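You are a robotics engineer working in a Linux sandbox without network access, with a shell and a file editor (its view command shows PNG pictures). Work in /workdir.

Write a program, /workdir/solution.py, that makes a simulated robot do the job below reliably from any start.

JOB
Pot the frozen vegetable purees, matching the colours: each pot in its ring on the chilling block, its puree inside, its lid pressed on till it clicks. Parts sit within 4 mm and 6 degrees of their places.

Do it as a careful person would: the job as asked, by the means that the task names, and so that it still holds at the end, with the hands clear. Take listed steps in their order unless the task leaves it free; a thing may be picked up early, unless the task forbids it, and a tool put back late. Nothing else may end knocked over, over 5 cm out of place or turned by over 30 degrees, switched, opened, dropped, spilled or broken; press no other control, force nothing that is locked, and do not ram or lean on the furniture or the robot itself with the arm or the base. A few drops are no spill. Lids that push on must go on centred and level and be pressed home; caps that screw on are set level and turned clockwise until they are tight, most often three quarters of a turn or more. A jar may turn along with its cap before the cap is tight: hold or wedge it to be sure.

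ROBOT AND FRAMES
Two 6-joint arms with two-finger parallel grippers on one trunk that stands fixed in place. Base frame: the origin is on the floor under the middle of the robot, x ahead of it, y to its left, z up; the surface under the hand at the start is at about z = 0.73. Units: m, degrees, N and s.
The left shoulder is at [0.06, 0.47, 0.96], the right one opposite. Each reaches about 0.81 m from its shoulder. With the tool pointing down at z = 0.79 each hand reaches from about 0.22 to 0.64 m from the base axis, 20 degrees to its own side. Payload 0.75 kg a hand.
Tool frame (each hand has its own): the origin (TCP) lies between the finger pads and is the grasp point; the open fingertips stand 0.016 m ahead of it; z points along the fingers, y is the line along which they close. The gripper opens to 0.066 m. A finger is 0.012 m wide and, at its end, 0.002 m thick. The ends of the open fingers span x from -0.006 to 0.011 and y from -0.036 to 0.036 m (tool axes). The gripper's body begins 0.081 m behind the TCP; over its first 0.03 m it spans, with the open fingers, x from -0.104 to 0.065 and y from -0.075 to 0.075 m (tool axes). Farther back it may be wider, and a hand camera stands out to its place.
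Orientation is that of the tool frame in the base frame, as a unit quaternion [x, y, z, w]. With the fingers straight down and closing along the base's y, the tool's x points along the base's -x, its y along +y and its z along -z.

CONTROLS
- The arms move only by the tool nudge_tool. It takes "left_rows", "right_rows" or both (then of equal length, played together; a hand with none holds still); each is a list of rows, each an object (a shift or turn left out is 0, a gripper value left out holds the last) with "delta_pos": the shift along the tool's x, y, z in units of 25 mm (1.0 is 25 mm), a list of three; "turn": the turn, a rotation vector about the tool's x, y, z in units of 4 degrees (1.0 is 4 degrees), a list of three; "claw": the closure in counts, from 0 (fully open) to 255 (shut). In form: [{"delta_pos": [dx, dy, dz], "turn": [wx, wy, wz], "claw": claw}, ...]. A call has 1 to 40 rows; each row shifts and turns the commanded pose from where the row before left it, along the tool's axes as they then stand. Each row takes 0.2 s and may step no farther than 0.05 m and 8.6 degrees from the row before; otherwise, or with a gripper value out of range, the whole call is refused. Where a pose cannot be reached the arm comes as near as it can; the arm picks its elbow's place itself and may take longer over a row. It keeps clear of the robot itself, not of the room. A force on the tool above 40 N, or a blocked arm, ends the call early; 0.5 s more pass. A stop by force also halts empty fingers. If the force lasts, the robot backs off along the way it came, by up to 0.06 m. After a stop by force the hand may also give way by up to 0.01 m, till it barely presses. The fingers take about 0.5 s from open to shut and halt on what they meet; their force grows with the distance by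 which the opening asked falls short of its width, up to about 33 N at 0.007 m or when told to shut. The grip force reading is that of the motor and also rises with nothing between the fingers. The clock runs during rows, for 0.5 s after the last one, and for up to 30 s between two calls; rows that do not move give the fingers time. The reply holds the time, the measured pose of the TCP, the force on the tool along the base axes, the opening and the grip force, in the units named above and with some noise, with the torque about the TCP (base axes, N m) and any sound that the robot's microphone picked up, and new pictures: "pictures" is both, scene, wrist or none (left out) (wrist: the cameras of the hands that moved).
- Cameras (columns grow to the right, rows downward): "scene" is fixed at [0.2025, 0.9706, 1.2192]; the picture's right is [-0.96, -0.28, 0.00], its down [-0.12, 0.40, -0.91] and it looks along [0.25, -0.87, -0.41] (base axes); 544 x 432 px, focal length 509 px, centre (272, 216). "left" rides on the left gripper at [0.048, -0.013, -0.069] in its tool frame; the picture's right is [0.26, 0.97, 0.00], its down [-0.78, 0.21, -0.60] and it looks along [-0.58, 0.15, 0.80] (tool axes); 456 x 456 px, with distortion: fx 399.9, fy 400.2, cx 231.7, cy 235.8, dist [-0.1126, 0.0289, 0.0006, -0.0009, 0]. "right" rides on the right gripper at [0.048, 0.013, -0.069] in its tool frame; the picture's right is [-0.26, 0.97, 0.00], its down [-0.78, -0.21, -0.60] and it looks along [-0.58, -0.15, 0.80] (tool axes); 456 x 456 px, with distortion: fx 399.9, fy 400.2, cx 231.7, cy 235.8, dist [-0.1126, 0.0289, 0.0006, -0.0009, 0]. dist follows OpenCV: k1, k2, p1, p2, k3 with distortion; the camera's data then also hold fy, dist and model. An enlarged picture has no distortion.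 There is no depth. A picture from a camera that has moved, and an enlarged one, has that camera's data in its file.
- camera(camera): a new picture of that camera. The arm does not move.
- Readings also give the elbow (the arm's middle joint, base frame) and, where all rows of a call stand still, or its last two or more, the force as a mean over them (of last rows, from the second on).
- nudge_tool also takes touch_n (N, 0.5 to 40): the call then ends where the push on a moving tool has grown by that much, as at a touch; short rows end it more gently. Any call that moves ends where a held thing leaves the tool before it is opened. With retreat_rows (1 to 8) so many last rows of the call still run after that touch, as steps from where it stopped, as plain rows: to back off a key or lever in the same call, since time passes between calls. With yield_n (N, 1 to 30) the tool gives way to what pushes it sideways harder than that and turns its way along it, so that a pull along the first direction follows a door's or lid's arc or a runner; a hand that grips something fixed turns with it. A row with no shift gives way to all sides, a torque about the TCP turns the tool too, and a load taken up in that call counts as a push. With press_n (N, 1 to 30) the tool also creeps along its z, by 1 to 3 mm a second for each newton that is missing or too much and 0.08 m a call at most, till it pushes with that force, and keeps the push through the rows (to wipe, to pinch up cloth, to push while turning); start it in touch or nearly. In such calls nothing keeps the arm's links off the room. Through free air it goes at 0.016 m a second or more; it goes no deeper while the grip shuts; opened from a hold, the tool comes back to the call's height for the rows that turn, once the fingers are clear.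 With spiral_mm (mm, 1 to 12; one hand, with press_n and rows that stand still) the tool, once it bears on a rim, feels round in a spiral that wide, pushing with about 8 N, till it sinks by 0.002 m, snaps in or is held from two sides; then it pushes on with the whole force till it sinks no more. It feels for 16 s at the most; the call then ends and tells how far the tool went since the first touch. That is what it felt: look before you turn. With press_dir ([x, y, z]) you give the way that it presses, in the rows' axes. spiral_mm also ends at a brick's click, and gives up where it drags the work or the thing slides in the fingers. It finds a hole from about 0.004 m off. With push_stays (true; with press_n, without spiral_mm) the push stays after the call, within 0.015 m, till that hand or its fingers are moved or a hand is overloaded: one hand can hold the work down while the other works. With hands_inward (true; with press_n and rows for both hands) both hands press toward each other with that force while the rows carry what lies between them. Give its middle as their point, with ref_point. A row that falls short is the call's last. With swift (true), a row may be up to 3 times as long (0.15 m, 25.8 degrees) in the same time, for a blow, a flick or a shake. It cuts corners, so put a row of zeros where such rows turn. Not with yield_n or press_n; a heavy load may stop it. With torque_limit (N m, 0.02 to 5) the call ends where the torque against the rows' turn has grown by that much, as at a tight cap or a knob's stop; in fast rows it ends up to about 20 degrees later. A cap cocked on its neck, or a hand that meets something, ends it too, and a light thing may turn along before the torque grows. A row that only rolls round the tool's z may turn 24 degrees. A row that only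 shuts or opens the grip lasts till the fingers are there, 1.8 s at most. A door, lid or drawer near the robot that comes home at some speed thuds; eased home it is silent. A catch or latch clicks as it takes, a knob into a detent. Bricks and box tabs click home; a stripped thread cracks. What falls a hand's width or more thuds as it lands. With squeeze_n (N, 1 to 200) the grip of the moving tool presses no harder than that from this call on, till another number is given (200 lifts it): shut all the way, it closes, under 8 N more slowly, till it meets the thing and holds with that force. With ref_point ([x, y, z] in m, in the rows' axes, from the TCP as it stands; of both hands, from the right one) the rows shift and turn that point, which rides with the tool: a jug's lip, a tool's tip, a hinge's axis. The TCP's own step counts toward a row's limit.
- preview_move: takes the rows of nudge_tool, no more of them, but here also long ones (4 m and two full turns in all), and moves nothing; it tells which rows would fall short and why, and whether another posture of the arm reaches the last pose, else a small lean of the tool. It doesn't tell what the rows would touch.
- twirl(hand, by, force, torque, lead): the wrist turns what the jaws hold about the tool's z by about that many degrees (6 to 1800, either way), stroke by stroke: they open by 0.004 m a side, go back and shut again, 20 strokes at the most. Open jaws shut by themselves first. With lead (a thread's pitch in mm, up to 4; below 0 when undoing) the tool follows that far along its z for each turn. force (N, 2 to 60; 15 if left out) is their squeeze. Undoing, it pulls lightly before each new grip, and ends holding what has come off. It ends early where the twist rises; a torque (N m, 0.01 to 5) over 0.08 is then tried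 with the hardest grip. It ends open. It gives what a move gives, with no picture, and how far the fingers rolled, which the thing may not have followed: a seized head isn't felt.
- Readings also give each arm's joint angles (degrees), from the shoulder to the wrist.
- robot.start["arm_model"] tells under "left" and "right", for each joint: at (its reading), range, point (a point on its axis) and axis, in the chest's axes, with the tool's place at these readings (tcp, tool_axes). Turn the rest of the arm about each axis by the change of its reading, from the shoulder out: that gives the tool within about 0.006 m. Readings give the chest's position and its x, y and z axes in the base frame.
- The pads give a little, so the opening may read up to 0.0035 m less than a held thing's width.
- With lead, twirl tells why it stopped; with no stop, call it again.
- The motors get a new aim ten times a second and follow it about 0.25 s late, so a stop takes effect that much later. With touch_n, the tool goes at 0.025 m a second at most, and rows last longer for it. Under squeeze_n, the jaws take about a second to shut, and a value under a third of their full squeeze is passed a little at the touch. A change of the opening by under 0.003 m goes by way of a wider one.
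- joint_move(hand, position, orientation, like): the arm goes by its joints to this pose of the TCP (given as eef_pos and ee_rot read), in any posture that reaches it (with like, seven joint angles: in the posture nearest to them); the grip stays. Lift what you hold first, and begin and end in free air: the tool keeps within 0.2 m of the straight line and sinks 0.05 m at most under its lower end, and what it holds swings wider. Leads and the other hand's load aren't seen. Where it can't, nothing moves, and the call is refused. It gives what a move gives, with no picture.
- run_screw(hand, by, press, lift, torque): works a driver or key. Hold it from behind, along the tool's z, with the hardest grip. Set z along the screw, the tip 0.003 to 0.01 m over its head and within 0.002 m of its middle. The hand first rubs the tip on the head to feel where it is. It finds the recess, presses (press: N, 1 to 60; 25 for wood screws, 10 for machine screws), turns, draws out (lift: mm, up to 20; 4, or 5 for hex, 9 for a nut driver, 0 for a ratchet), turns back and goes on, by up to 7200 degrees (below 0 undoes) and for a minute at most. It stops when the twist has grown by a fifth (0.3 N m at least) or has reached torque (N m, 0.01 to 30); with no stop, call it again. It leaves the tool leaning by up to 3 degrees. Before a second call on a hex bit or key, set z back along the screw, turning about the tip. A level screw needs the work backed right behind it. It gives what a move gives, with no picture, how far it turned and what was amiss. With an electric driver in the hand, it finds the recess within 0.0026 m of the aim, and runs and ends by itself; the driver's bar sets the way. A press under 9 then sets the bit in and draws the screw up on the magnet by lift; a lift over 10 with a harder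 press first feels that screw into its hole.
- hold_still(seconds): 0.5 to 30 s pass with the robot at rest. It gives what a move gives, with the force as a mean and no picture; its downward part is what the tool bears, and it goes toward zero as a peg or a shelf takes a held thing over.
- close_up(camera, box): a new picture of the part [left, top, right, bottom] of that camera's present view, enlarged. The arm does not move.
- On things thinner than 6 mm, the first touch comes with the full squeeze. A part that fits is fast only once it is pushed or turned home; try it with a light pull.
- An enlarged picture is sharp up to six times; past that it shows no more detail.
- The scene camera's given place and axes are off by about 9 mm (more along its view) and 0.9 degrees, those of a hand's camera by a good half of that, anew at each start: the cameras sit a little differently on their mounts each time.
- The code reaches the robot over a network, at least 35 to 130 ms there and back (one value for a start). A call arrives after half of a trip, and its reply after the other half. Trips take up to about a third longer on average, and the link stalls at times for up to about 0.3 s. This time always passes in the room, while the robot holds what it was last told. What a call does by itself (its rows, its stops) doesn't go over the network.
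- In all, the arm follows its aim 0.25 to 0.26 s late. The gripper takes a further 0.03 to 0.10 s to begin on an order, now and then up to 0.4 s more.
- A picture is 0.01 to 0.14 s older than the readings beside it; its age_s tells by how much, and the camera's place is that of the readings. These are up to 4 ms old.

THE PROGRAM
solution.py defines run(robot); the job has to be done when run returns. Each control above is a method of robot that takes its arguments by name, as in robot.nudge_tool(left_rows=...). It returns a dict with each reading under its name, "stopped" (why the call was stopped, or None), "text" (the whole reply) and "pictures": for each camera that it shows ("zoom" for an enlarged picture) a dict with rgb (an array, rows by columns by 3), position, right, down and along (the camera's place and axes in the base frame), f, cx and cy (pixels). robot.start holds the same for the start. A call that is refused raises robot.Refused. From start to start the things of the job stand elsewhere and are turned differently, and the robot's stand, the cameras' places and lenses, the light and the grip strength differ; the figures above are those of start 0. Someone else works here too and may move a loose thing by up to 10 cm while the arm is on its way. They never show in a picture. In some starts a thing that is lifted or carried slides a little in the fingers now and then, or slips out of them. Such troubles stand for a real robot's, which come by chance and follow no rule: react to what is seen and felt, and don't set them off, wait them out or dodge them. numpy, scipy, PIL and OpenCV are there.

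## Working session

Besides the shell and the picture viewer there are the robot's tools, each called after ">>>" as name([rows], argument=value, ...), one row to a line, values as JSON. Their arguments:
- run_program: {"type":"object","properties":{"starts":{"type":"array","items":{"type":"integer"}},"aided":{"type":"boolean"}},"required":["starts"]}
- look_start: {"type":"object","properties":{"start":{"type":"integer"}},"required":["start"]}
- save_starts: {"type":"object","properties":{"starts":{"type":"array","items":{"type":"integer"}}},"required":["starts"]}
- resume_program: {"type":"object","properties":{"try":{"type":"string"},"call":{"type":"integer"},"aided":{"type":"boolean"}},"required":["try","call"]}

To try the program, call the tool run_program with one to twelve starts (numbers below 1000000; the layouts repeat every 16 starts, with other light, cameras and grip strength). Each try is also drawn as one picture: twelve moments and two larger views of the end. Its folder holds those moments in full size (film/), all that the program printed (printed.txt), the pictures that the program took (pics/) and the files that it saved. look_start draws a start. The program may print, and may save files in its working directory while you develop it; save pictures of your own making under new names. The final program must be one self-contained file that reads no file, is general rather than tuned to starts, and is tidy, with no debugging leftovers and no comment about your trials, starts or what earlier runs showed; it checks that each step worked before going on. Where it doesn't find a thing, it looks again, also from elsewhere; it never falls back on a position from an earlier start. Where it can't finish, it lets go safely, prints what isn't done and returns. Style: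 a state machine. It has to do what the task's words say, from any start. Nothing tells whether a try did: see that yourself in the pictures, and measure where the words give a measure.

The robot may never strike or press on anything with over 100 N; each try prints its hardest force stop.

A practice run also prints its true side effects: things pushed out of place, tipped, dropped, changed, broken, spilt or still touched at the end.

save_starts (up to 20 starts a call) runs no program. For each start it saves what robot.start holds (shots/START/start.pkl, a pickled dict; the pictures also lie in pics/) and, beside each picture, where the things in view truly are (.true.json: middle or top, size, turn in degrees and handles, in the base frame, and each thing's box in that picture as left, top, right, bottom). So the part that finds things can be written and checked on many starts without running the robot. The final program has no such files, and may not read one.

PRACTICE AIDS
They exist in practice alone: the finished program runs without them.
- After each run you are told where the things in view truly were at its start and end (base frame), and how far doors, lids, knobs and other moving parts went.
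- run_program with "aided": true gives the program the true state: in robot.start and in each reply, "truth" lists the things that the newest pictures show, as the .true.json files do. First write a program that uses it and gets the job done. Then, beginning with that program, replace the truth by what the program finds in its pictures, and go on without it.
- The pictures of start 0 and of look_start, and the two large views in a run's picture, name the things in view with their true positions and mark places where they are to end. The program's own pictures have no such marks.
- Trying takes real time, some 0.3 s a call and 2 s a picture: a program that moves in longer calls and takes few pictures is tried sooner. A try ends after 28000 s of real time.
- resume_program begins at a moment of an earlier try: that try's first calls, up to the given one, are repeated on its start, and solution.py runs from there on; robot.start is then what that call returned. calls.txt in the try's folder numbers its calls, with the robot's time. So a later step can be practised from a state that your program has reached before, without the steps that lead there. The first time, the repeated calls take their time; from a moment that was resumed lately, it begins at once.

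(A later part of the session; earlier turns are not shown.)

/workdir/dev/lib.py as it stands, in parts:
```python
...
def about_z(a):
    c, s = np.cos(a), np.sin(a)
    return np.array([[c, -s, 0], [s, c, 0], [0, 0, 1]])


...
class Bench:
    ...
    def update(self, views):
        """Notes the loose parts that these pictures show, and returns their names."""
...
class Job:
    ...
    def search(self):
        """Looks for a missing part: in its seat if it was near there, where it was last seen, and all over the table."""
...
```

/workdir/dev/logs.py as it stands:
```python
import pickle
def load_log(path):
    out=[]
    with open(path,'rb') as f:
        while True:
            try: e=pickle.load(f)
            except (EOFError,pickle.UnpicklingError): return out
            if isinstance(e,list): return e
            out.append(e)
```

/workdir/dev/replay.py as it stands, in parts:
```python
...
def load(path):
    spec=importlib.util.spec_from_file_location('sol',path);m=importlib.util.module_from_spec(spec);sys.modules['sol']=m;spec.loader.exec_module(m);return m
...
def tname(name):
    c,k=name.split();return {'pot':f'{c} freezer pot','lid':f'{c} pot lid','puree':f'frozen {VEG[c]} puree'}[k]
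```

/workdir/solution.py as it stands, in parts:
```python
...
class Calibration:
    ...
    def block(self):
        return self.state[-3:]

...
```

```bash
cd /workdir/dev && cat > r_cen.py <<'EOF'
"""r_cen.py RUN.. : measured offsets of lids against the true ones"""
from replay import *
import lib as m, re
rows=[]
def go(run):
    log=load_log(f'/workdir/runs/{run}/log.pkl');T={};hist=[]
    for i,(n,k,r) in enumerate(log):
        if not isinstance(r,str): T.update({t['name']:t for t in r.get('truth',[])});hist.append(dict(T))
        else: hist.append(dict(T))
    snap=pickle.load(open('/workdir/snaps/%s.pkl'%run,'rb'))
    d=snap[max(snap)][2];yaw=d['cal'][0][-1]
    L=open(f'/workdir/runs/{run}/notes.txt').read().split('\n')
    for a,b in zip(L,L[1:]):
        q=re.match(r'\[(\d+)\] confirm (\w+) lid',a)
        if q and ' off ' in b:
            i=int(q[1]);c=q[2];off=np.array(re.search(r'off \[(.*)\]',b)[1].split(),float)[:2]
            dz=float(re.search(r'lid \[(.*)\]',a)[1].split()[2])
            H=hist[min(i,len(hist)-1)];bl=H['chilling block'];t=H.get(tname(c+' lid'))
            if t is None: continue
            tr=(np.array(t['centre'])-bl['centre']-m.about_z(yaw)@d['rings'][c])[:2]*1000
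            pu=H.get(tname(c+' puree'));pu=(np.array(pu['centre'])-bl['centre']-m.about_z(yaw)@d['rings'][c])[:2]*1000
            pic=log[i][2].get('pictures',{}) if not isinstance(log[i][2],str) else {}
            al=next(iter(pic.values()))['along'] if pic else [np.nan]*3
            rows.append((run,c,i,*off,*tr,*pu,t['centre'][2],dz,*al))
for r in sys.argv[1:]: go(r)
pickle.dump(rows,open('/workdir/views/cen_rows.pkl','wb'))
print(len(rows))
EOF
python3 r_cen.py $(ls ../runs | grep -E '^024_') && python3 - <<'EOF'
import pickle,numpy as np
rows=pickle.load(open('/workdir/views/cen_rows.pkl','rb'))
A=np.array([r[3:] for r in rows],float)
e=A[:,:2]-A[:,2:4]
np.set_printoptions(precision=2,suppress=True,linewidth=150)
ok=np.linalg.norm(e,axis=1)<4
print(ok.mean(),e[ok].mean(0),e[ok].std(0))
al=A[:,8:10]/np.linalg.norm(A[:,8:10],axis=1)[:,None]
for z in (.776,.777):
    s=ok&(abs(A[:,6]-z)<1e-4)&np.isfinite(al[:,0])
    ea=(e*al).sum(1)[s];ec=(e[:,0]*al[:,1]-e[:,1]*al[:,0])[s]
    print(z,s.sum(),'along',ea.mean(),ea.std(),'cross',ec.mean(),ec.std())
for run in sorted({r[0] for r in rows}):
    s=np.array([r[0]==run for r in rows])&ok&(abs(A[:,6]-.776)<1e-4)
    print(run,s.sum(),e[s].mean(0),e[s].std(0))
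EOF
```

```text
139
0.8992805755395683 [-0.19  0.31] [0.57 0.63]
0.776 84 along 0.2981882206095574 0.5557177077425123 cross -0.03695288373826351 0.553329026771485
0.777 41 along 0.6492677876621572 0.6391363472168415 cross 0.09400473550868349 0.5459971631734809
024_start64 6 [-0.42  0.82] [0.62 0.21]
024_start65 8 [-0.02  0.58] [0.35 0.5 ]
024_start66 9 [0.28 0.9 ] [0.37 0.28]
024_start67 4 [-0.6  -0.51] [0.24 0.31]
024_start68 9 [-0.28 -0.11] [0.54 0.68]
024_start69 7 [-0.2   0.11] [0.3  0.51]
024_start70 6 [0.04 0.47] [0.41 0.23]
024_start71 8 [-0.42  0.15] [0.18 0.34]
024_start72 6 [-0.04 -0.31] [0.61 0.22]
024_start73 7 [-0.34  0.25] [0.53 0.22]
024_start74 6 [-0.08  0.65] [0.48 0.24]
024_start75 8 [-0.7  -0.01] [0.31 0.46]
```

```bash
cd /workdir && cat src/d_hand.py
```

```text
# ---------------------------------------------------------------- one arm

class Trouble(Exception):
    """A step did not work out; the job looks at the scene again before it goes on."""


def reading_of(reply, side):
    return np.array(reply[f"{side}_eef_pos"], float), Rotation.from_quat(reply[f"{side}_ee_rot"]).as_matrix()


def camera_pose(picture):
    axes = np.column_stack([picture["right"], picture["down"], picture["along"]])
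    return np.array(picture["position"], float), Rotation.from_matrix(axes).as_matrix()


def claw_for(opening):
    return int(np.clip(round(255 * (1 - opening / FULL_OPENING)), 0, 255))


class Hand:
    """One arm with its gripper and camera. Poses going in and out are true poses.

    Friction lets each joint rest anywhere in a band around its command. The hand keeps track of the
    command and of both ends of each band, and leads every joint by the end it is moving toward.
    """
    ROW_SHIFT, ROW_TURN = 0.045, 8.0 * DEG
    LEARNING = np.array([0.2, 0.6, 0.4, 0.0, 0.0, 0.0])
    SHOULDER_STOP = 69.8 * DEG
    DRAW_IN = np.array([0.0, -1.0, 2.1, 0.0, -1.1, 0.0])  # eases the shoulder off its stop, keeping the hand's height
    TAKE_UP = np.array([0.6, 0.35, 0.0, 0.15, 0.15, 0.0]) * DEG  # the most friction that one inch takes up
    COMPLIANCE = np.array([0.3, 0.3, 0.33, 0.5, 0.35, 0.5])  # degrees a joint gives for each N m
    STUCK_BELOW = np.array([0.025, 0.025, 0.04, 0.2, 0.1, 0.3]) * DEG

    def __init__(self, robot, side, calibration):
        self.robot, self.side, self.calibration = robot, side, calibration
        self.outward = 1.0 if side == "left" else -1.0
        self.reply = robot.start
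        picture = robot.start["pictures"][side]
        self.lens = Lens(picture)
        (position, tool), (eye, axes) = self.reading, camera_pose(picture)
        self.mount = self.given_mount = tool.T @ (eye - position), tool.T @ axes
        self.command = self.reading
        self.adrift = False   # the command is known only roughly, as after a stop
        self.band_shift = np.zeros((2, 6))
        self.clicked = False  # heard during its moves in the present step

    @property
    def reading(self):
        return reading_of(self.reply, self.side)

    @property
    def pose(self):
        return self.calibration.true_pose(self.side, self.reading)

    @property
    def joints(self):
        return inverse(self.side, self.reading)

    @property
    def opening(self):
        return float(self.reply[f"{self.side}_opening"])

    def joints_for(self, pose, rounds=3):
        return inverse(self.side, self.calibration.reading_for(self.side, pose, rounds))

    def miss(self, pose, point=FINGER_CORNER):
        """How far a point that rides with the tool is from where this pose would put it."""
        position, tool = self.pose
        return position + tool @ point - pose[0] - pose[1] @ point

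    def band(self, q):
        """Joint angle minus command, for joints that are rising (first row) and falling (second row)."""
        reach = flat_distance(forward(self.side, q)[0], SHOULDERS[self.side])
        return np.array([[-0.28, 0.9 * reach, 0.0, -0.25, -0.1, -0.4],
                         [0.28, 3.3 * reach, 1.1, 0.25, 0.3, 0.4]]) * DEG + self.band_shift

    def picture(self):
        """A new picture, with the hand's reading and opening."""
        return self.robot.camera(camera=self.side)["pictures"][self.side]["rgb"], self.reading, self.opening

    def view(self, picture):
        rgb, reading, opening = picture
        return View(rgb, self.lens, self.mount, self.side, reading, self.calibration.true_pose(self.side, reading), opening)

    def look(self):
        return self.view(self.picture())

    def nudge(self, rows, **options):
        self.reply = self.robot.nudge_tool(**{f"{self.side}_rows": rows}, **options)
        self.clicked |= "snap" in str(self.reply.get("heard"))
        if self.reply["stopped"]:
            self.command, self.adrift = self.reading, True
            raise Trouble(self.reply["stopped"])

    def send(self, rows):
        for first in range(0, len(rows), 40):
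            self.nudge(rows[first:first + 40])

    def rows_through(self, commands):
        rows = []
        for q in commands:
            position, tool = forward(self.side, q)
            shift, turn = position - self.command[0], rotation_vector(self.command[1].T @ tool)
            count = int(max(np.linalg.norm(shift) / self.ROW_SHIFT, np.linalg.norm(turn) / self.ROW_TURN)) + 1
            for k in range(count):
                axes = self.command[1] @ rotation(turn * k / count)
                rows.append({"delta_pos": (axes.T @ shift / count / 0.025).tolist(),
                             "turn": (turn / count / (4 * DEG)).tolist()})
            self.command = position, tool
        return rows

    def follow(self, path, opening=None, learn=True):
        """Takes the joints through a list of angles, leading each by its friction."""
        reached, command = self.joints, inverse(self.side, self.command)
        heading, run = np.zeros(6), np.zeros(6)
        commands = []
        for q in path:
            q = q + max(q[1] - self.SHOULDER_STOP, 0) * self.DRAW_IN
            moves = np.abs(q - reached) > self.STUCK_BELOW
            now = np.where(moves, np.sign(q - reached), heading)
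            run = np.where(now == heading, run, 0) + moves * np.abs(q - reached)
            heading, reached = now, np.where(moves, q, reached)
            rising, falling = self.band(q)
            command = np.where(moves, q - np.where(heading > 0, rising, falling), command)
            commands.append(command)
        rows = self.rows_through(commands) + [{}]
        if opening is not None:
            rows[0]["claw"] = claw_for(opening)
        self.send(rows)
        if learn:
            q = self.joints
            lag, band = q - command, self.band(q)
            for end, direction in enumerate((1, -1)):
                slid = (heading == direction) & (run > 0.5 * DEG)
                self.band_shift[end] += self.LEARNING * slid * np.clip(lag - band[end], -DEG, DEG)

    def swing_path(self, goal, bow):
        """Joint angles that swing the hand about the shoulder, drawn in by `bow` on the way and never dipping."""
        def spread_out(q):
            _, points, (tcp, _) = chain(self.side, q)
            wrist = points[3] - SHOULDERS[self.side]
            return np.array([q[0], np.hypot(wrist[0], wrist[1]), wrist[2], q[3], q[1] + q[2] + q[4], q[5], tcp[2]])

        def gather(t):
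            waist, out, up, roll, pitch, turn, tcp_z = a + (b - a) * t
            out = max(out - 2 * bow * np.sqrt(max(t * (1 - t), 0)), min(out, 0.2))
            for _ in range(2):
                shoulder, elbow = arm_angles(out, up)
                q = np.array([waist, shoulder, elbow, roll, max(pitch - shoulder - elbow, least_pitch), turn])
                up += tcp_z - forward(self.side, q)[0][2]
            return q

        a, b, least_pitch = spread_out(self.joints), spread_out(goal), min(self.joints[4], goal[4])
        count = int(np.max(np.abs(b - a) / [3.5 * DEG, 0.03, 0.03, 6 * DEG, 5 * DEG, 6 * DEG, 0.03]) + bow / 0.02) + 3
        return [gather(t) for t in eased(count)]

    def travel(self, pose, opening=None):
        """A long move through free air that keeps the arm and its load off the instruction card and the wall."""
        def room(q):
            pose = forward(self.side, q)
            hull = hull_at(pose)
            return min(card_distance(hull).min(), card_distance(pose[0]) - 0.035, wall_distance(hull).min() + 0.015,
                       wall_distance(elbow_at(self.side, q)) - ELBOW_ROOM + 0.03)

        if self.adrift:
            self.jump(raised(self.pose, 0.01))
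        goal = self.joints_for(pose)
        enough = min(0.03, room(self.joints), room(goal)) - 0.003
        paths = [self.swing_path(goal, bow) for bow in (0.0, 0.03, 0.06, 0.09, 0.12)]
        self.follow(max(paths, key=lambda path: min(enough, *map(room, path))), opening)
        if np.linalg.norm(self.miss(pose)) > 0.03:
            raise Trouble("the arm fell short")

    def glide(self, pose, step=0.015, opening=None, learn=True):
        """A straight move, by about `step` a row."""
        start, end = self.reading, self.calibration.reading_for(self.side, pose)
        shift, turn = end[0] - start[0], rotation_vector(end[1] @ start[1].T)
        count = int(max(np.linalg.norm(shift) / step, np.linalg.norm(turn) / (4 * DEG))) + 2
        path = [inverse(self.side, (start[0] + t * shift, rotation(t * turn) @ start[1])) for t in eased(count)]
        self.follow(path, opening, learn)

    def inch(self, miss):
        """Takes back a small miss with the joints that unsettle the arm least; it can sink, but not rise."""
        q, command = self.joints, inverse(self.side, self.command)
        sinks = miss[2] > 0.002
        share = np.array([1.0, sinks, 0.0, 0.5, 1.5, 0.0])
        turn = -0.8 * share * (np.linalg.pinv(jacobian(self.side, q)[:2 + sinks] * share, 0.03) @ miss[:2 + sinks])
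        way, size = np.sign(turn) * (np.abs(turn) > self.STUCK_BELOW / 2), np.abs(turn)
        wanted = way * (q + turn - np.where(way > 0, *self.band(q)) - command)
        self.send(self.rows_through([command + way * np.clip(wanted, 0.6 * size, size + self.TAKE_UP)]) + [{}])

    def line_up(self, pose, tolerance, point=FINGER_CORNER, leeway=0.0035):
        """Brings a point that rides with the tool over its place, and within `leeway` of its height."""
        for step in range(20):
            miss = self.miss(pose, point)
            if np.linalg.norm(miss[:2]) < tolerance * (1 + max(step - 7, 0) / 12) and abs(miss[2]) < leeway:
                note("  steps", step)
                return
            if miss[2] < -leeway or miss[2] > 0.012 or np.linalg.norm(miss[:2]) > 0.006 or step % 8 == 7:
                self.glide(raised(pose, leeway), 0.012)
            else:
                self.inch(miss)
        raise Trouble("the hand would not line up")

    def lower(self, pose, point=FINGER_CORNER, tries=4, step=0.014):
        """Goes gently down to a pose that something may keep it from; returns how far above it the hand stays."""
        if self.miss(pose, point)[2] > 0.016:
            self.glide(raised(pose, 0.002), 0.008, learn=False)
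        for _ in range(tries):
            miss = self.miss(pose, point)
            if miss[2] < 0.0025 and np.linalg.norm(miss[:2]) < 0.0035:
                break
            self.inch(np.r_[miss[:2], min(miss[2], step)])
        return self.miss(pose, point)[2]

    def push(self, forces):
        """Presses down with one force after another until something clicks, and backs off.

        The soft arm would slide along what it presses, so it goes in and out along the line on which it gives.
        """
        levers = jacobian(self.side, self.joints)[:3]
        back = unit(levers @ (self.COMPLIANCE * levers[2])) @ self.pose[1]
        for force in forces:
            if not self.clicked:
                self.nudge([{}] * 15, press_n=force, press_dir=(-back).tolist())
                note("pushed", force, self.clicked, self.reply[f"{self.side}_force"], self.joints / DEG)
        self.nudge([{"delta_pos": (0.35 * back).tolist()}] * 8)
        self.command, self.adrift = self.reading, True

    def ease_off(self):
        """Stops leaning on whatever the hand touches."""
        q = self.joints
        self.send(self.rows_through([q - self.band(q).mean(axis=0)]) + [{}])

    def jump(self, pose):
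        """A move by the robot's own joint motion, after which the command is known exactly."""
        reading = self.calibration.reading_for(self.side, pose)
        q = inverse(self.side, reading) / DEG
        like = [-self.outward * q[0], q[1], 0.0, q[2], -self.outward * q[3], q[4], -self.outward * q[5]]
        self.reply = self.robot.joint_move(hand=self.side, position=reading[0].tolist(), like=[float(a) for a in like],
                                           orientation=Rotation.from_matrix(reading[1]).as_quat().tolist())
        self.command, self.adrift = reading, False
        self.band_shift[:] = 0

    def set_fingers(self, opening):
        self.send([{"claw": claw_for(opening)}, {}])

    def grips(self, shape):
        return abs(self.opening - (2 * shape.radius - 0.0015)) < 0.005


def eased(count):
    """Shares of a move done after each of `count` rows, with a gentle start and end."""
    t = np.arange(1, count + 1) / count
    return t - 0.7 * np.sin(2 * np.pi * t) / (2 * np.pi)
```

```bash
cd /workdir/dev && sed -i "s|al=next(iter(pic.values()))\['along'\] if pic else \[np.nan\]\*3|al=np.array(t['centre'])+[0,0,.004]-next(iter(pic.values()))['position'] if pic else [np.nan]*3|" r_cen.py && ls ../runs | grep -E '^02[2-4]_' | tr '\n' ' ' && grep -n "CLOSED_Z" ../src/*.py ../runs/023_start49/solution.py | head -5 && python3 r_cen.py $(ls ../runs | grep -E '^02[34]_') && cat > r_cen2.py <<'EOF'
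import pickle,numpy as np
rows=pickle.load(open('/workdir/views/cen_rows.pkl','rb'))
A=np.array([r[3:] for r in rows],float)
e=A[:,:2]-A[:,2:4]
np.set_printoptions(precision=2,suppress=True,linewidth=150)
ok=(np.linalg.norm(e,axis=1)<3)&np.isfinite(A[:,8])
sl=A[:,8:10]/-A[:,10:11]
print('slant',np.percentile(np.linalg.norm(sl[ok],axis=1),[0,10,50,90,100]))
runs=sorted({r[0] for r in rows});R=np.array([[r[0]==x for x in runs] for r in rows],float)
for z in (.776,.777):
    s=ok&(abs(A[:,6]-z)<1e-4)
    n=s.sum();X=np.zeros((2*n,5))
    X[:n,0]=1;X[n:,1]=1;X[:,2]=np.r_[sl[s,0],sl[s,1]];X[:,3]=np.r_[-sl[s,1],sl[s,0]];X[:,4]=np.r_[A[s,2],A[s,3]]*0
    y=np.r_[e[s,0],e[s,1]]
    Z=np.block([[R[s],0*R[s]],[0*R[s],R[s]]]);C=.29**2*Z@Z.T+.4**2*np.eye(2*n);W=np.linalg.inv(C)
    H=np.linalg.pinv(X.T@W@X);b=H@X.T@W@y
    res=y-X@b;u=.29**2*Z.T@W@res
    print(z,n,b,np.sqrt(np.diag(H)),'res',res.std(),(res-Z@u).std())
EOF
python3 r_cen2.py
```

```text
022_start43 023_start48 023_start49 023_start50 023_start51 023_start52 023_start53 023_start54 023_start55 023_start60 023_start61 023_start62 023_start63 024_start64 024_start65 024_start66 024_start67 024_start68 024_start69 024_start70 024_start71 024_start72 024_start73 024_start74 024_start75 ../src/a_base.py:63:CLOSED_Z = 0.7835  # of the top of a lid that has clicked
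../src/e_bench.py:151:            part = part.shifted(ray * (CLOSED_Z - part.top[2]) / ray[2])
../runs/023_start49/solution.py:63:CLOSED_Z = 0.7835  # of the top of a lid that has clicked
../runs/023_start49/solution.py:1239:            part = part.shifted(ray * (CLOSED_Z - part.top[2]) / ray[2])
305
slant [0.07 0.29 0.34 0.45 1.36]
0.776 168 [-0.12  0.18  0.15  0.11  0.  ] [0.07 0.07 0.08 0.08 0.  ] res 0.5866694687903132 0.4557353083014453
0.777 121 [-0.14  0.23  1.63  0.01  0.  ] [0.08 0.08 0.13 0.13 0.  ] res 0.580909339921528 0.4800644424376443
```

```bash
cd /workdir && cat src/a_base.py
```

```text
"""Pots six frozen purees: each pot in its ring, its puree inside, its lid pressed on.

The hands work leaning outward with their cameras on top, so that each camera looks down between
its fingers. Every part is found and measured as a solid of revolution fitted to picture edges.
A part that no single arm can both fetch and deliver is set down between the arms and taken anew.
Units are metres and radians; poses are (position, rotation matrix) pairs in the base frame.
"""
from collections import Counter, defaultdict
from contextlib import suppress
from copy import copy
from dataclasses import dataclass, field, replace
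from enum import Enum, auto
from functools import cache
from itertools import product

import cv2
import numpy as np
from scipy.optimize import linear_sum_assignment
from scipy.spatial.transform import Rotation

DEG = np.pi / 180
UP = np.array([0.0, 0.0, 1.0])

# ---------------------------------------------------------------- the work

TABLE_Z = 0.730
BOARD_Z = 0.739
BOARDS = [(np.array([0.533, y]), np.array([0.142, 0.140])) for y in (0.305, -0.305)]  # middle and half size
WALL_Y = -0.632
CARD_FOOT_X, CARD_HALF_WIDTH, CARD_LEAN = 0.683, 0.215, 27 * DEG
BLOCK_Z = 0.750
BLOCK_HALF = np.array([0.125, 0.085])
RING_CENTRES = np.array([[x, y, 0.0] for y in (0.0421, -0.0421) for x in (0.0823, 0.0, -0.0823)])
RING_OUTER, RING_INNER = 0.0345, 0.0276
COLOURS = ("red", "green", "orange", "purple", "white", "yellow")  # in the instruction card's order
HUES = {"red": 0.0, "orange": 23.0, "yellow": 47.0, "green": 100.0, "purple": 288.0}


@dataclass(frozen=True)
class Shape:
    """A solid of revolution; heights on it count from its underside."""
    name: str
    radius: float
    height: float
    profile: tuple      # (radius, height) of the circles whose hull it is, from the bottom up
    marks: tuple        # (radius, height) of the circles that show on its top
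    cavity: tuple       # its radius and the heights of its mouth and its floor, if there is one
    grip_height: float  # where the lowest corner of the fingertips goes
    entry_z: float      # z of its underside where it enters its seat,
    seat_z: float       # and where it then rests


POT = Shape("pot", 0.0255, 0.044, ((0.0235, 0.0), (0.0255, 0.003), (0.0255, 0.0425), (0.0245, 0.044)),
            marks=(), cavity=(0.02235, 0.044, 0.003), grip_height=0.028, entry_z=0.750, seat_z=0.736)
PUREE = Shape("puree", 0.0195, 0.031, ((0.018, 0.0), (0.0195, 0.004), (0.0195, 0.0265), (0.0181, 0.031)),
              marks=((0.0181, 0.031),), cavity=(), grip_height=0.016, entry_z=0.780, seat_z=0.739)
LID = Shape("lid", 0.0287, 0.0155, ((0.0287, 0.0), (0.0287, 0.013), (0.027, 0.0155)),
            marks=((0.0194, 0.0155), (0.0210, 0.0155)), cavity=(0.0258, 0.0, 0.012),
            grip_height=0.003, entry_z=0.783, seat_z=0.769)
SHAPES = (POT, PUREE, LID)
FILLED_POT = replace(POT, marks=((0.02235, 0.044),), cavity=())
RIM_Z = POT.seat_z + POT.height
CLOSED_Z = 0.7835  # of the top of a lid that has clicked
LID_DIP, LID_SHORT = 8 * DEG, 0.004  # a lid comes down with its near edge low and short of the pot, to hook it on

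# ---------------------------------------------------------------- the robot

SHOULDERS = {"left": np.array([0.06, 0.47, 0.96]), "right": np.array([0.06, -0.47, 0.96])}
UPPER_ARM, FOREARM, HAND_LENGTH, ELBOW_BEND = 0.3059, 0.300, 0.1998, 11.31 * DEG
FULL_OPENING = 0.066
# The edge of one finger as its camera sees it, in tool axes, with y counted from the pad.
FINGER_EDGE = np.array([[0.0144, 0.0171, -0.0189], [0.0075, 0.0016, 0.016], [0.0075, 0.0, 0.016],
                        [-0.0025, 0.0, 0.016], [-0.0185, 0.0044, -0.0289]])
FINGER_ROOT = np.array([[x, y, -0.050] for x in (0.028, -0.027) for y in (0.007, 0.028)])
FINGER_CORNER = np.array([-0.0025, 0.0, 0.016])
# Points on the open hand, in tool axes, each with the room it needs around it.
HAND_HULL = np.array([[x, side * y, z, room] for side in (1, -1) for xs, ys, z, room in (
    ((-0.005, 0.008), (0.035,), 0.016, 0.001),              # fingertips
    ((-0.012, 0.012), (0.036, 0.044), -0.006, 0.003),       # fingers
    ((-0.019, 0.015), (0.038, 0.051), -0.028, 0.003),
    ((-0.028, 0.028), (0.040, 0.061), -0.050, 0.005),
    ((-0.024, 0.033), (0.015, 0.045, 0.076), -0.075, 0.008),  # rail
    ((-0.104, -0.08, -0.055), (0.007, 0.022), -0.097, 0.010),  # housing
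    ((-0.114,), (0.007, 0.022), -0.122, 0.010),
    ((0.066,), (0.022,), -0.075, 0.010),                    # camera
    ((-0.045, 0.045), (0.035,), -0.200, 0.010),             # wrist
) for x in xs for y in ys])
ELBOW_ROOM = 0.092
PLATFORM_X, PLATFORM_Z = 0.19, 0.85


# ---------------------------------------------------------------- geometry

def unit(v):
    return v / np.linalg.norm(v, axis=-1, keepdims=True)


def rotation(vector):
    return cv2.Rodrigues(np.array(vector, float))[0]


def rotation_vector(matrix):
    return Rotation.from_matrix(matrix).as_rotvec()


def about_y(a):
    c, s = np.cos(a), np.sin(a)
    return np.array([[c, 0, s], [0, 1, 0], [-s, 0, c]])


def about_z(a):
    c, s = np.cos(a), np.sin(a)
    return np.array([[c, -s, 0], [s, c, 0], [0, 0, 1]])


def cross(a, b):
    return np.array([a[1] * b[2] - a[2] * b[1], a[2] * b[0] - a[0] * b[2], a[0] * b[1] - a[1] * b[0]])


def angle_between(a, b):
    return np.arctan2(np.linalg.norm(cross(a, b)), np.dot(a, b))


def swing(a, b):
    """The shortest rotation that takes direction a to direction b."""
    normal = cross(a, b) + [1e-12, 0, 0]
    return rotation(unit(normal) * angle_between(a, b))


def circle(radius, height=0.0, count=72):
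    a = np.linspace(0, 2 * np.pi, count, endpoint=False)
    return np.column_stack([radius * np.cos(a), radius * np.sin(a), np.full(count, height)])


def flat_distance(a, b):
    return float(np.hypot(a[0] - b[0], a[1] - b[1]))


def raised(pose, rise, direction=UP):
    return pose[0] + rise * direction, pose[1]


def leaning(heading, lean):
    """Tool axes for fingers that point down and, by `lean`, toward `heading`, with the camera on top."""
    return about_z(heading) @ about_y(-lean) @ np.diag([1.0, -1.0, -1.0])


def box_distance(points, middle, half):
    """How far points lie outside a level rectangle; below zero inside it."""
    beyond = np.abs(points[..., :2] - middle) - half
    return np.linalg.norm(np.maximum(beyond, 0), axis=-1) + np.minimum(beyond.max(axis=-1), 0)


def ground_under(place):
    return BOARD_Z if min(box_distance(place, *board) for board in BOARDS) < 0 else TABLE_Z


def card_distance(points):
    """How far points lie in front of the instruction card, or beside it."""
    ahead = CARD_FOOT_X + (points[..., 2] - TABLE_Z) * np.tan(CARD_LEAN) - points[..., 0]
    return np.maximum(ahead * np.cos(CARD_LEAN), np.abs(points[..., 1]) - CARD_HALF_WIDTH)


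def wall_distance(points):
    return points[..., 1] - WALL_Y


def hull_at(pose):
    return HAND_HULL[:, :3] @ pose[1].T + pose[0]


# ---------------------------------------------------------------- kinematics

def bearing(side, point):
    offset = point - SHOULDERS[side]
    return np.arctan2(offset[1], offset[0])


def elbow_at(side, q):
    out = np.sin(q[1] + ELBOW_BEND)
    return SHOULDERS[side] + UPPER_ARM * np.array([out * np.cos(q[0]), out * np.sin(q[0]), np.cos(q[1] + ELBOW_BEND)])


def chain(side, q):
    """The six joint axes, a point on each, and the tool's pose, at joint angles q."""
    waist = about_z(q[0])
    shoulder, elbow = SHOULDERS[side], elbow_at(side, q)
    forearm = waist @ about_y(q[1] + q[2])
    wrist = elbow + forearm[:, 2] * FOREARM
    rolled = forearm @ about_z(q[3])
    tool = rolled @ about_y(q[4]) @ about_z(q[5])
    axes = np.array([UP, waist[:, 1], waist[:, 1], forearm[:, 2], rolled[:, 1], tool[:, 2]])
    return axes, np.array([shoulder, shoulder, elbow, wrist, wrist, wrist]), (wrist + HAND_LENGTH * tool[:, 2], tool)


def forward(side, q):
    return chain(side, q)[2]


def jacobian(side, q):
    axes, points, (tcp, _) = chain(side, q)
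    return np.vstack([np.cross(axes, tcp - points).T, axes.T])


def arm_angles(out, up):
    """Shoulder and elbow angles that put the wrist so far out from and above the shoulder."""
    bend = np.arccos(np.clip((out ** 2 + up ** 2 - UPPER_ARM ** 2 - FOREARM ** 2) / (2 * UPPER_ARM * FOREARM), -1, 1))
    rise = np.arctan2(out, up) - np.arctan2(FOREARM * np.sin(bend), UPPER_ARM + FOREARM * np.cos(bend))
    return rise - ELBOW_BEND, bend + ELBOW_BEND


def inverse(side, pose):
    """Joint angles for a pose; beyond reach, the arm is stretched toward it."""
    position, tool = pose
    wrist = position - HAND_LENGTH * tool[:, 2] - SHOULDERS[side]
    waist = np.arctan2(wrist[1], wrist[0])
    shoulder, elbow = arm_angles(np.hypot(wrist[0], wrist[1]), wrist[2])
    m = (about_z(waist) @ about_y(shoulder + elbow)).T @ tool
    return np.array([waist, shoulder, elbow, np.arctan2(m[1, 2], m[0, 2]),
                     np.arccos(np.clip(m[2, 2], -1, 1)), np.arctan2(m[2, 1], -m[2, 0])])


class Calibration:
    """Running estimate of where the block stands and of how both arms' readings differ from the truth.

    Each arm's error is linear in joint offsets, joint sag, and offsets of its hand and its base.
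    """
    TERMS = 22
    UNMODELLED = np.diag(np.r_[[0.0004] * 3, [0.15 * DEG] * 3, [1e-6] * 3] ** 2)

    def __init__(self):
        self.forget()

    def forget(self):
        self.state = np.zeros(2 * self.TERMS + 3)
        self.spread = np.eye(len(self.state))

    @property
    def block(self):
        return self.state[-3:]

    def release_block(self, guess):
        """Forgets the block's place and starts again from a rough (x, y, yaw)."""
        self.state[-3:] = guess
        self.spread[-3:], self.spread[:, -3:] = 0, 0
        self.spread[-3:, -3:] = np.diag([0.03 ** 2, 0.03 ** 2, (10 * DEG) ** 2])

    def loosen_block(self, shift):
        """Allows for the block having been nudged by about this much."""
        self.spread[-3:, -3:] += np.diag([shift, shift, shift / 0.17]) ** 2

    def sensitivity(self, side, reading):
        """The map from the state to the hand's shift, the hand's turn and the block's place."""
        position, tool = reading
        joints = jacobian(side, inverse(side, reading))
        eye, zero = np.eye(3), np.zeros((3, 3))
        terms = np.hstack([joints * [0.012, 0.012, 0.012, 0.035, 0.035, 0.035], (joints * joints[2])[:, 1:5] * 0.02,
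                           np.vstack([tool * 0.002, zero]), np.vstack([zero, tool * 0.015]),
                           np.vstack([eye * 0.003, zero]),
                           np.vstack([np.cross(eye, position - SHOULDERS[side]).T, eye]) * 0.006])
        matrix = np.zeros((9, len(self.state)))
        first = 0 if side == "left" else self.TERMS
        matrix[:6, first:first + self.TERMS] = terms
        matrix[6:, -3:] = eye
        return matrix

    def expect(self, side, reading):
        matrix = self.sensitivity(side, reading)
        return matrix @ self.state, matrix @ self.spread @ matrix.T + self.UNMODELLED

    def absorb(self, side, reading, fitted, fitted_spread):
        """Takes in a picture's fit that began from `expect`."""
        expected, spread = self.expect(side, reading)
        gain = np.linalg.solve(spread, self.sensitivity(side, reading) @ self.spread).T
        self.state = self.state + gain @ (fitted - expected)
        self.spread = self.spread - gain @ (spread - fitted_spread) @ gain.T

    def true_pose(self, side, reading):
        error = self.sensitivity(side, reading) @ self.state
        return reading[0] + error[:3], rotation(error[3:6]) @ reading[1]

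    def reading_for(self, side, pose, rounds=3):
        reading = pose
        for _ in range(rounds):
            error = self.sensitivity(side, reading) @ self.state
            reading = pose[0] - error[:3], rotation(-error[3:6]) @ pose[1]
        return reading
```

```bash
cd /workdir/dev && cat > r_cen3.py <<'EOF'
import re,sys,glob,numpy as np
np.set_printoptions(formatter={'float':lambda x:'%5.1f'%x},linewidth=200)
vec=lambda s:np.array(re.search(r'\[([^\]]*)\]\s*$',s)[1].split(),float)[:2]
out=[]
for f in sorted(glob.glob('/workdir/runs/%s/notes.txt'%sys.argv[1])):
    L=open(f).read().split('\n');before=None;cen=[];hold=None
    for l in L:
        if ' off [' in l:
            o=vec(l)
            if cen:
                print(f.split('/')[-2],l.split()[0],'before',before,'first',cen[0],'n',len(cen),'last',cen[-1],'after',o,'%.1f'%np.linalg.norm(o));out.append((np.linalg.norm(o),np.linalg.norm(cen[-1]),np.linalg.norm(o-cen[-1]),np.linalg.norm(cen[0]-before)))
            before=o;cen=[]
        elif ' centre [' in l: cen.append(vec(l))
print(len(out),np.percentile(out,[25,50,75,90],axis=0))
EOF
python3 r_cen3.py '02[34]_*'
```

```text
023_start48 [482] before [  0.2   1.4] first [  0.3   1.5] n 6 last [  0.7   0.2] after [  0.2   1.1] 1.1
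023_start48 [589] before [  1.0  -1.6] first [  1.3  -0.8] n 3 last [  0.1  -0.3] after [ -0.2  -0.6] 0.6
023_start48 [640] before [  1.2   0.6] first [  0.0   0.6] n 5 last [  0.1  -0.4] after [  0.4  -0.2] 0.5
023_start48 [690] before [  1.1   0.8] first [  0.5   0.8] n 4 last [  0.3  -0.2] after [  0.0   1.4] 1.4
023_start48 [707] before [  0.0   1.4] first [ -0.7   0.7] n 6 last [  0.7   0.9] after [  1.3   1.7] 2.1
023_start49 [550] before [  0.0   1.3] first [  0.1   1.2] n 6 last [ -0.0   0.2] after [ -0.9   1.3] 1.6
023_start49 [668] before [  0.5   2.1] first [  2.7   0.5] n 6 last [  0.2  -0.4] after [ -0.6  -0.3] 0.7
023_start49 [719] before [ -0.2   1.7] first [ -1.7   0.8] n 6 last [ -0.5   1.5] after [  0.4   1.7] 1.7
023_start49 [734] before [  0.4   1.7] first [  1.7   0.5] n 6 last [  0.3  -0.1] after [ -0.5   1.1] 1.2
023_start50 [702] before [  0.8   2.6] first [  1.1   1.8] n 6 last [  0.1   0.7] after [ -1.5  -0.6] 1.6
023_start50 [714] before [ -1.5  -0.6] first [ -0.1   0.2] n 1 last [ -0.1   0.2] after [ -1.1  -0.7] 1.3
023_start51 [410] before [  1.0   1.0] first [  1.6   0.7] n 3 last [ -0.0  -0.3] after [ -0.2  -0.5] 0.6
023_start51 [733] before [  0.7   1.4] first [  1.4   0.9] n 4 last [  0.5   0.2] after [  0.2   0.1] 0.2
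023_start52 [629] before [  1.4   0.8] first [  0.1   1.7] n 5 last [ -0.3   0.3] after [ -0.1   0.0] 0.1
023_start53 [465] before [  0.3   1.3] first [  0.9   1.8] n 6 last [  0.9   1.2] after [  0.4   0.5] 0.7
023_start53 [536] before [ -1.2  -0.7] first [ -1.2  -1.0] n 6 last [  0.6   0.5] after [  0.2   0.6] 0.7
023_start53 [657] before [  1.8   0.9] first [  2.5   1.0] n 6 last [  0.8   0.7] after [ -1.8  -1.0] 2.1
023_start53 [668] before [ -1.8  -1.0] first [  0.0   0.4] n 1 last [  0.0   0.4] after [ -0.7  -0.6] 0.9
023_start54 [427] before [ -1.2  -1.2] first [ -0.3  -0.8] n 4 last [  0.0   0.2] after [  0.3  -0.3] 0.4
023_start55 [417] before [ -1.3   0.8] first [ -0.8   1.0] n 6 last [ -0.5   0.8] after [ -1.0   0.3] 1.0
023_start60 [395] before [  0.7   1.1] first [  1.3   0.0] n 6 last [ -1.0  -0.3] after [ -1.1   1.2] 1.6
023_start60 [408] before [ -1.1   1.2] first [ -0.0  -0.2] n 1 last [ -0.0  -0.2] after [ -0.1   0.9] 1.0
023_start60 [705] before [  1.2   1.0] first [  1.7   1.0] n 4 last [  0.2   0.1] after [ -0.0  -0.1] 0.2
023_start60 [752] before [  1.0   0.8] first [ -0.1   1.3] n 6 last [ -0.1   0.6] after [  0.5  -0.0] 0.5
023_start61 [389] before [ -1.3   0.6] first [  0.3  -0.8] n 5 last [  0.1  -0.3] after [  0.3   0.8] 0.9
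023_start61 [440] before [ -1.3   1.0] first [ -1.4   0.9] n 6 last [ -0.8   0.7] after [ -0.8   0.9] 1.3
023_start61 [456] before [ -0.8   0.9] first [ -0.2   1.1] n 6 last [ -0.3   0.5] after [ -0.4   0.2] 0.5
023_start61 [505] before [ -0.1  -1.3] first [ -1.3  -1.2] n 6 last [ -0.2   0.6] after [ -0.1   0.2] 0.2
023_start61 [589] before [ -0.8   1.0] first [ -1.5   1.0] n 6 last [ -0.8   1.0] after [  0.4   1.4] 1.5
023_start61 [605] before [  0.4   1.4] first [ -0.6   1.0] n 6 last [ -0.4   0.7] after [ -0.2   0.8] 0.8
023_start62 [412] before [  0.1   1.2] first [  0.3   1.7] n 6 last [  0.2   0.3] after [  0.2  -0.1] 0.2
023_start62 [470] before [ -1.1  -0.6] first [  0.1   0.1] n 1 last [  0.1   0.1] after [  0.5   0.7] 0.8
023_start63 [420] before [ -1.2   0.9] first [ -1.8   0.7] n 6 last [ -0.9   0.4] after [ -0.5   0.1] 0.5
024_start65 [421] before [ -1.1   1.0] first [ -0.2   0.6] n 3 last [ -0.2   0.4] after [ -1.1   0.0] 1.1
024_start65 [534] before [  0.5   1.4] first [  1.9   1.1] n 6 last [  0.3   1.0] after [ -0.8   0.8] 1.1
024_start65 [629] before [ -1.3  -0.3] first [ -1.7  -0.0] n 6 last [ -0.4   0.4] after [ -0.1   0.2] 0.2
024_start65 [678] before [ -1.6  -0.4] first [ -2.0   0.9] n 6 last [ -0.4   0.1] after [ -0.1  -0.3] 0.4
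024_start66 [472] before [ -1.2   1.2] first [ -1.1   0.7] n 2 last [ -0.3  -0.3] after [ -0.3  -0.8] 0.8
024_start66 [545] before [ -0.4   1.2] first [  0.9   1.0] n 6 last [ -0.3   0.6] after [  0.8  -1.0] 1.3
024_start66 [562] before [  0.8  -1.0] first [  1.5  -1.4] n 6 last [ -0.4   0.4] after [ -0.2   0.5] 0.5
024_start66 [615] before [ -1.3  -0.3] first [ -0.7   0.0] n 6 last [ -0.1   0.6] after [  0.0   0.9] 0.9
024_start67 [508] before [  0.8   1.0] first [ -0.5   1.0] n 3 last [ -0.3   0.0] after [ -1.0  -0.8] 1.2
024_start67 [526] before [ -1.0  -0.8] first [ -0.9  -0.3] n 6 last [  0.9  -0.4] after [ -0.4  -1.2] 1.3
024_start67 [580] before [  0.7   1.2] first [  1.5   1.1] n 6 last [  0.5   0.1] after [ -0.1  -0.4] 0.4
024_start68 [495] before [  1.0   1.7] first [  1.8   1.5] n 6 last [ -0.4  -0.3] after [ -0.7  -0.8] 1.1
024_start68 [638] before [  1.3   0.2] first [  0.6   1.5] n 6 last [  0.0   0.0] after [  0.6  -0.5] 0.8
024_start69 [471] before [  0.2   1.6] first [  0.5  -0.3] n 6 last [  0.3  -0.8] after [ -0.2  -0.5] 0.6
024_start70 [568] before [ -1.5  -0.0] first [ -0.1  -0.4] n 1 last [ -0.1  -0.4] after [  0.0  -0.8] 0.8
024_start71 [418] before [  0.7   1.0] first [ -0.2   1.1] n 6 last [ -0.9   0.2] after [ -0.8   0.0] 0.8
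024_start71 [490] before [ -1.4   1.3] first [ -0.5   1.5] n 6 last [ -0.3   0.7] after [ -0.3   0.3] 0.4
024_start71 [594] before [  0.4   1.7] first [  1.2   0.2] n 5 last [ -0.0  -0.4] after [ -0.2  -0.9] 0.9
024_start71 [646] before [ -1.3   0.8] first [ -1.9   1.4] n 6 last [ -0.9   1.2] after [  0.6   0.1] 0.6
024_start72 [574] before [  1.3  -1.0] first [  2.9  -0.1] n 6 last [  0.6  -0.5] after [ -0.3  -1.0] 1.0
024_start73 [554] before [  1.3  -1.3] first [  1.8  -1.8] n 5 last [ -0.2   0.3] after [ -1.1   0.1] 1.1
024_start73 [682] before [  1.6   1.7] first [  1.4   1.8] n 6 last [  1.0   0.9] after [ -1.8  -0.2] 1.8
024_start73 [699] before [ -1.8  -0.2] first [ -1.2  -0.1] n 6 last [  0.3  -0.5] after [ -2.0   0.8] 2.2
024_start74 [701] before [ -1.3  -0.3] first [ -1.4   0.2] n 6 last [  0.1   0.0] after [ -0.7   1.2] 1.4
024_start74 [719] before [ -0.7   1.2] first [ -0.1   1.2] n 6 last [ -0.4   0.4] after [ -0.5   0.6] 0.8
024_start75 [390] before [ -1.5   0.4] first [ -1.3  -0.8] n 5 last [ -0.2   0.4] after [ -0.2   0.4] 0.5
024_start75 [475] before [ -0.5  -1.2] first [ -1.8  -1.3] n 3 last [ -0.2  -0.3] after [  0.4   0.0] 0.4
024_start75 [640] before [ -1.4   0.9] first [  1.0   1.4] n 4 last [ -0.0  -0.1] after [  0.5   0.2] 0.5
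61 [[  0.5   0.3   0.4   0.6]
 [  0.8   0.5   0.7   0.9]
 [  1.2   0.8   1.2   1.4]
 [  1.6   1.1   1.6   1.8]]
```

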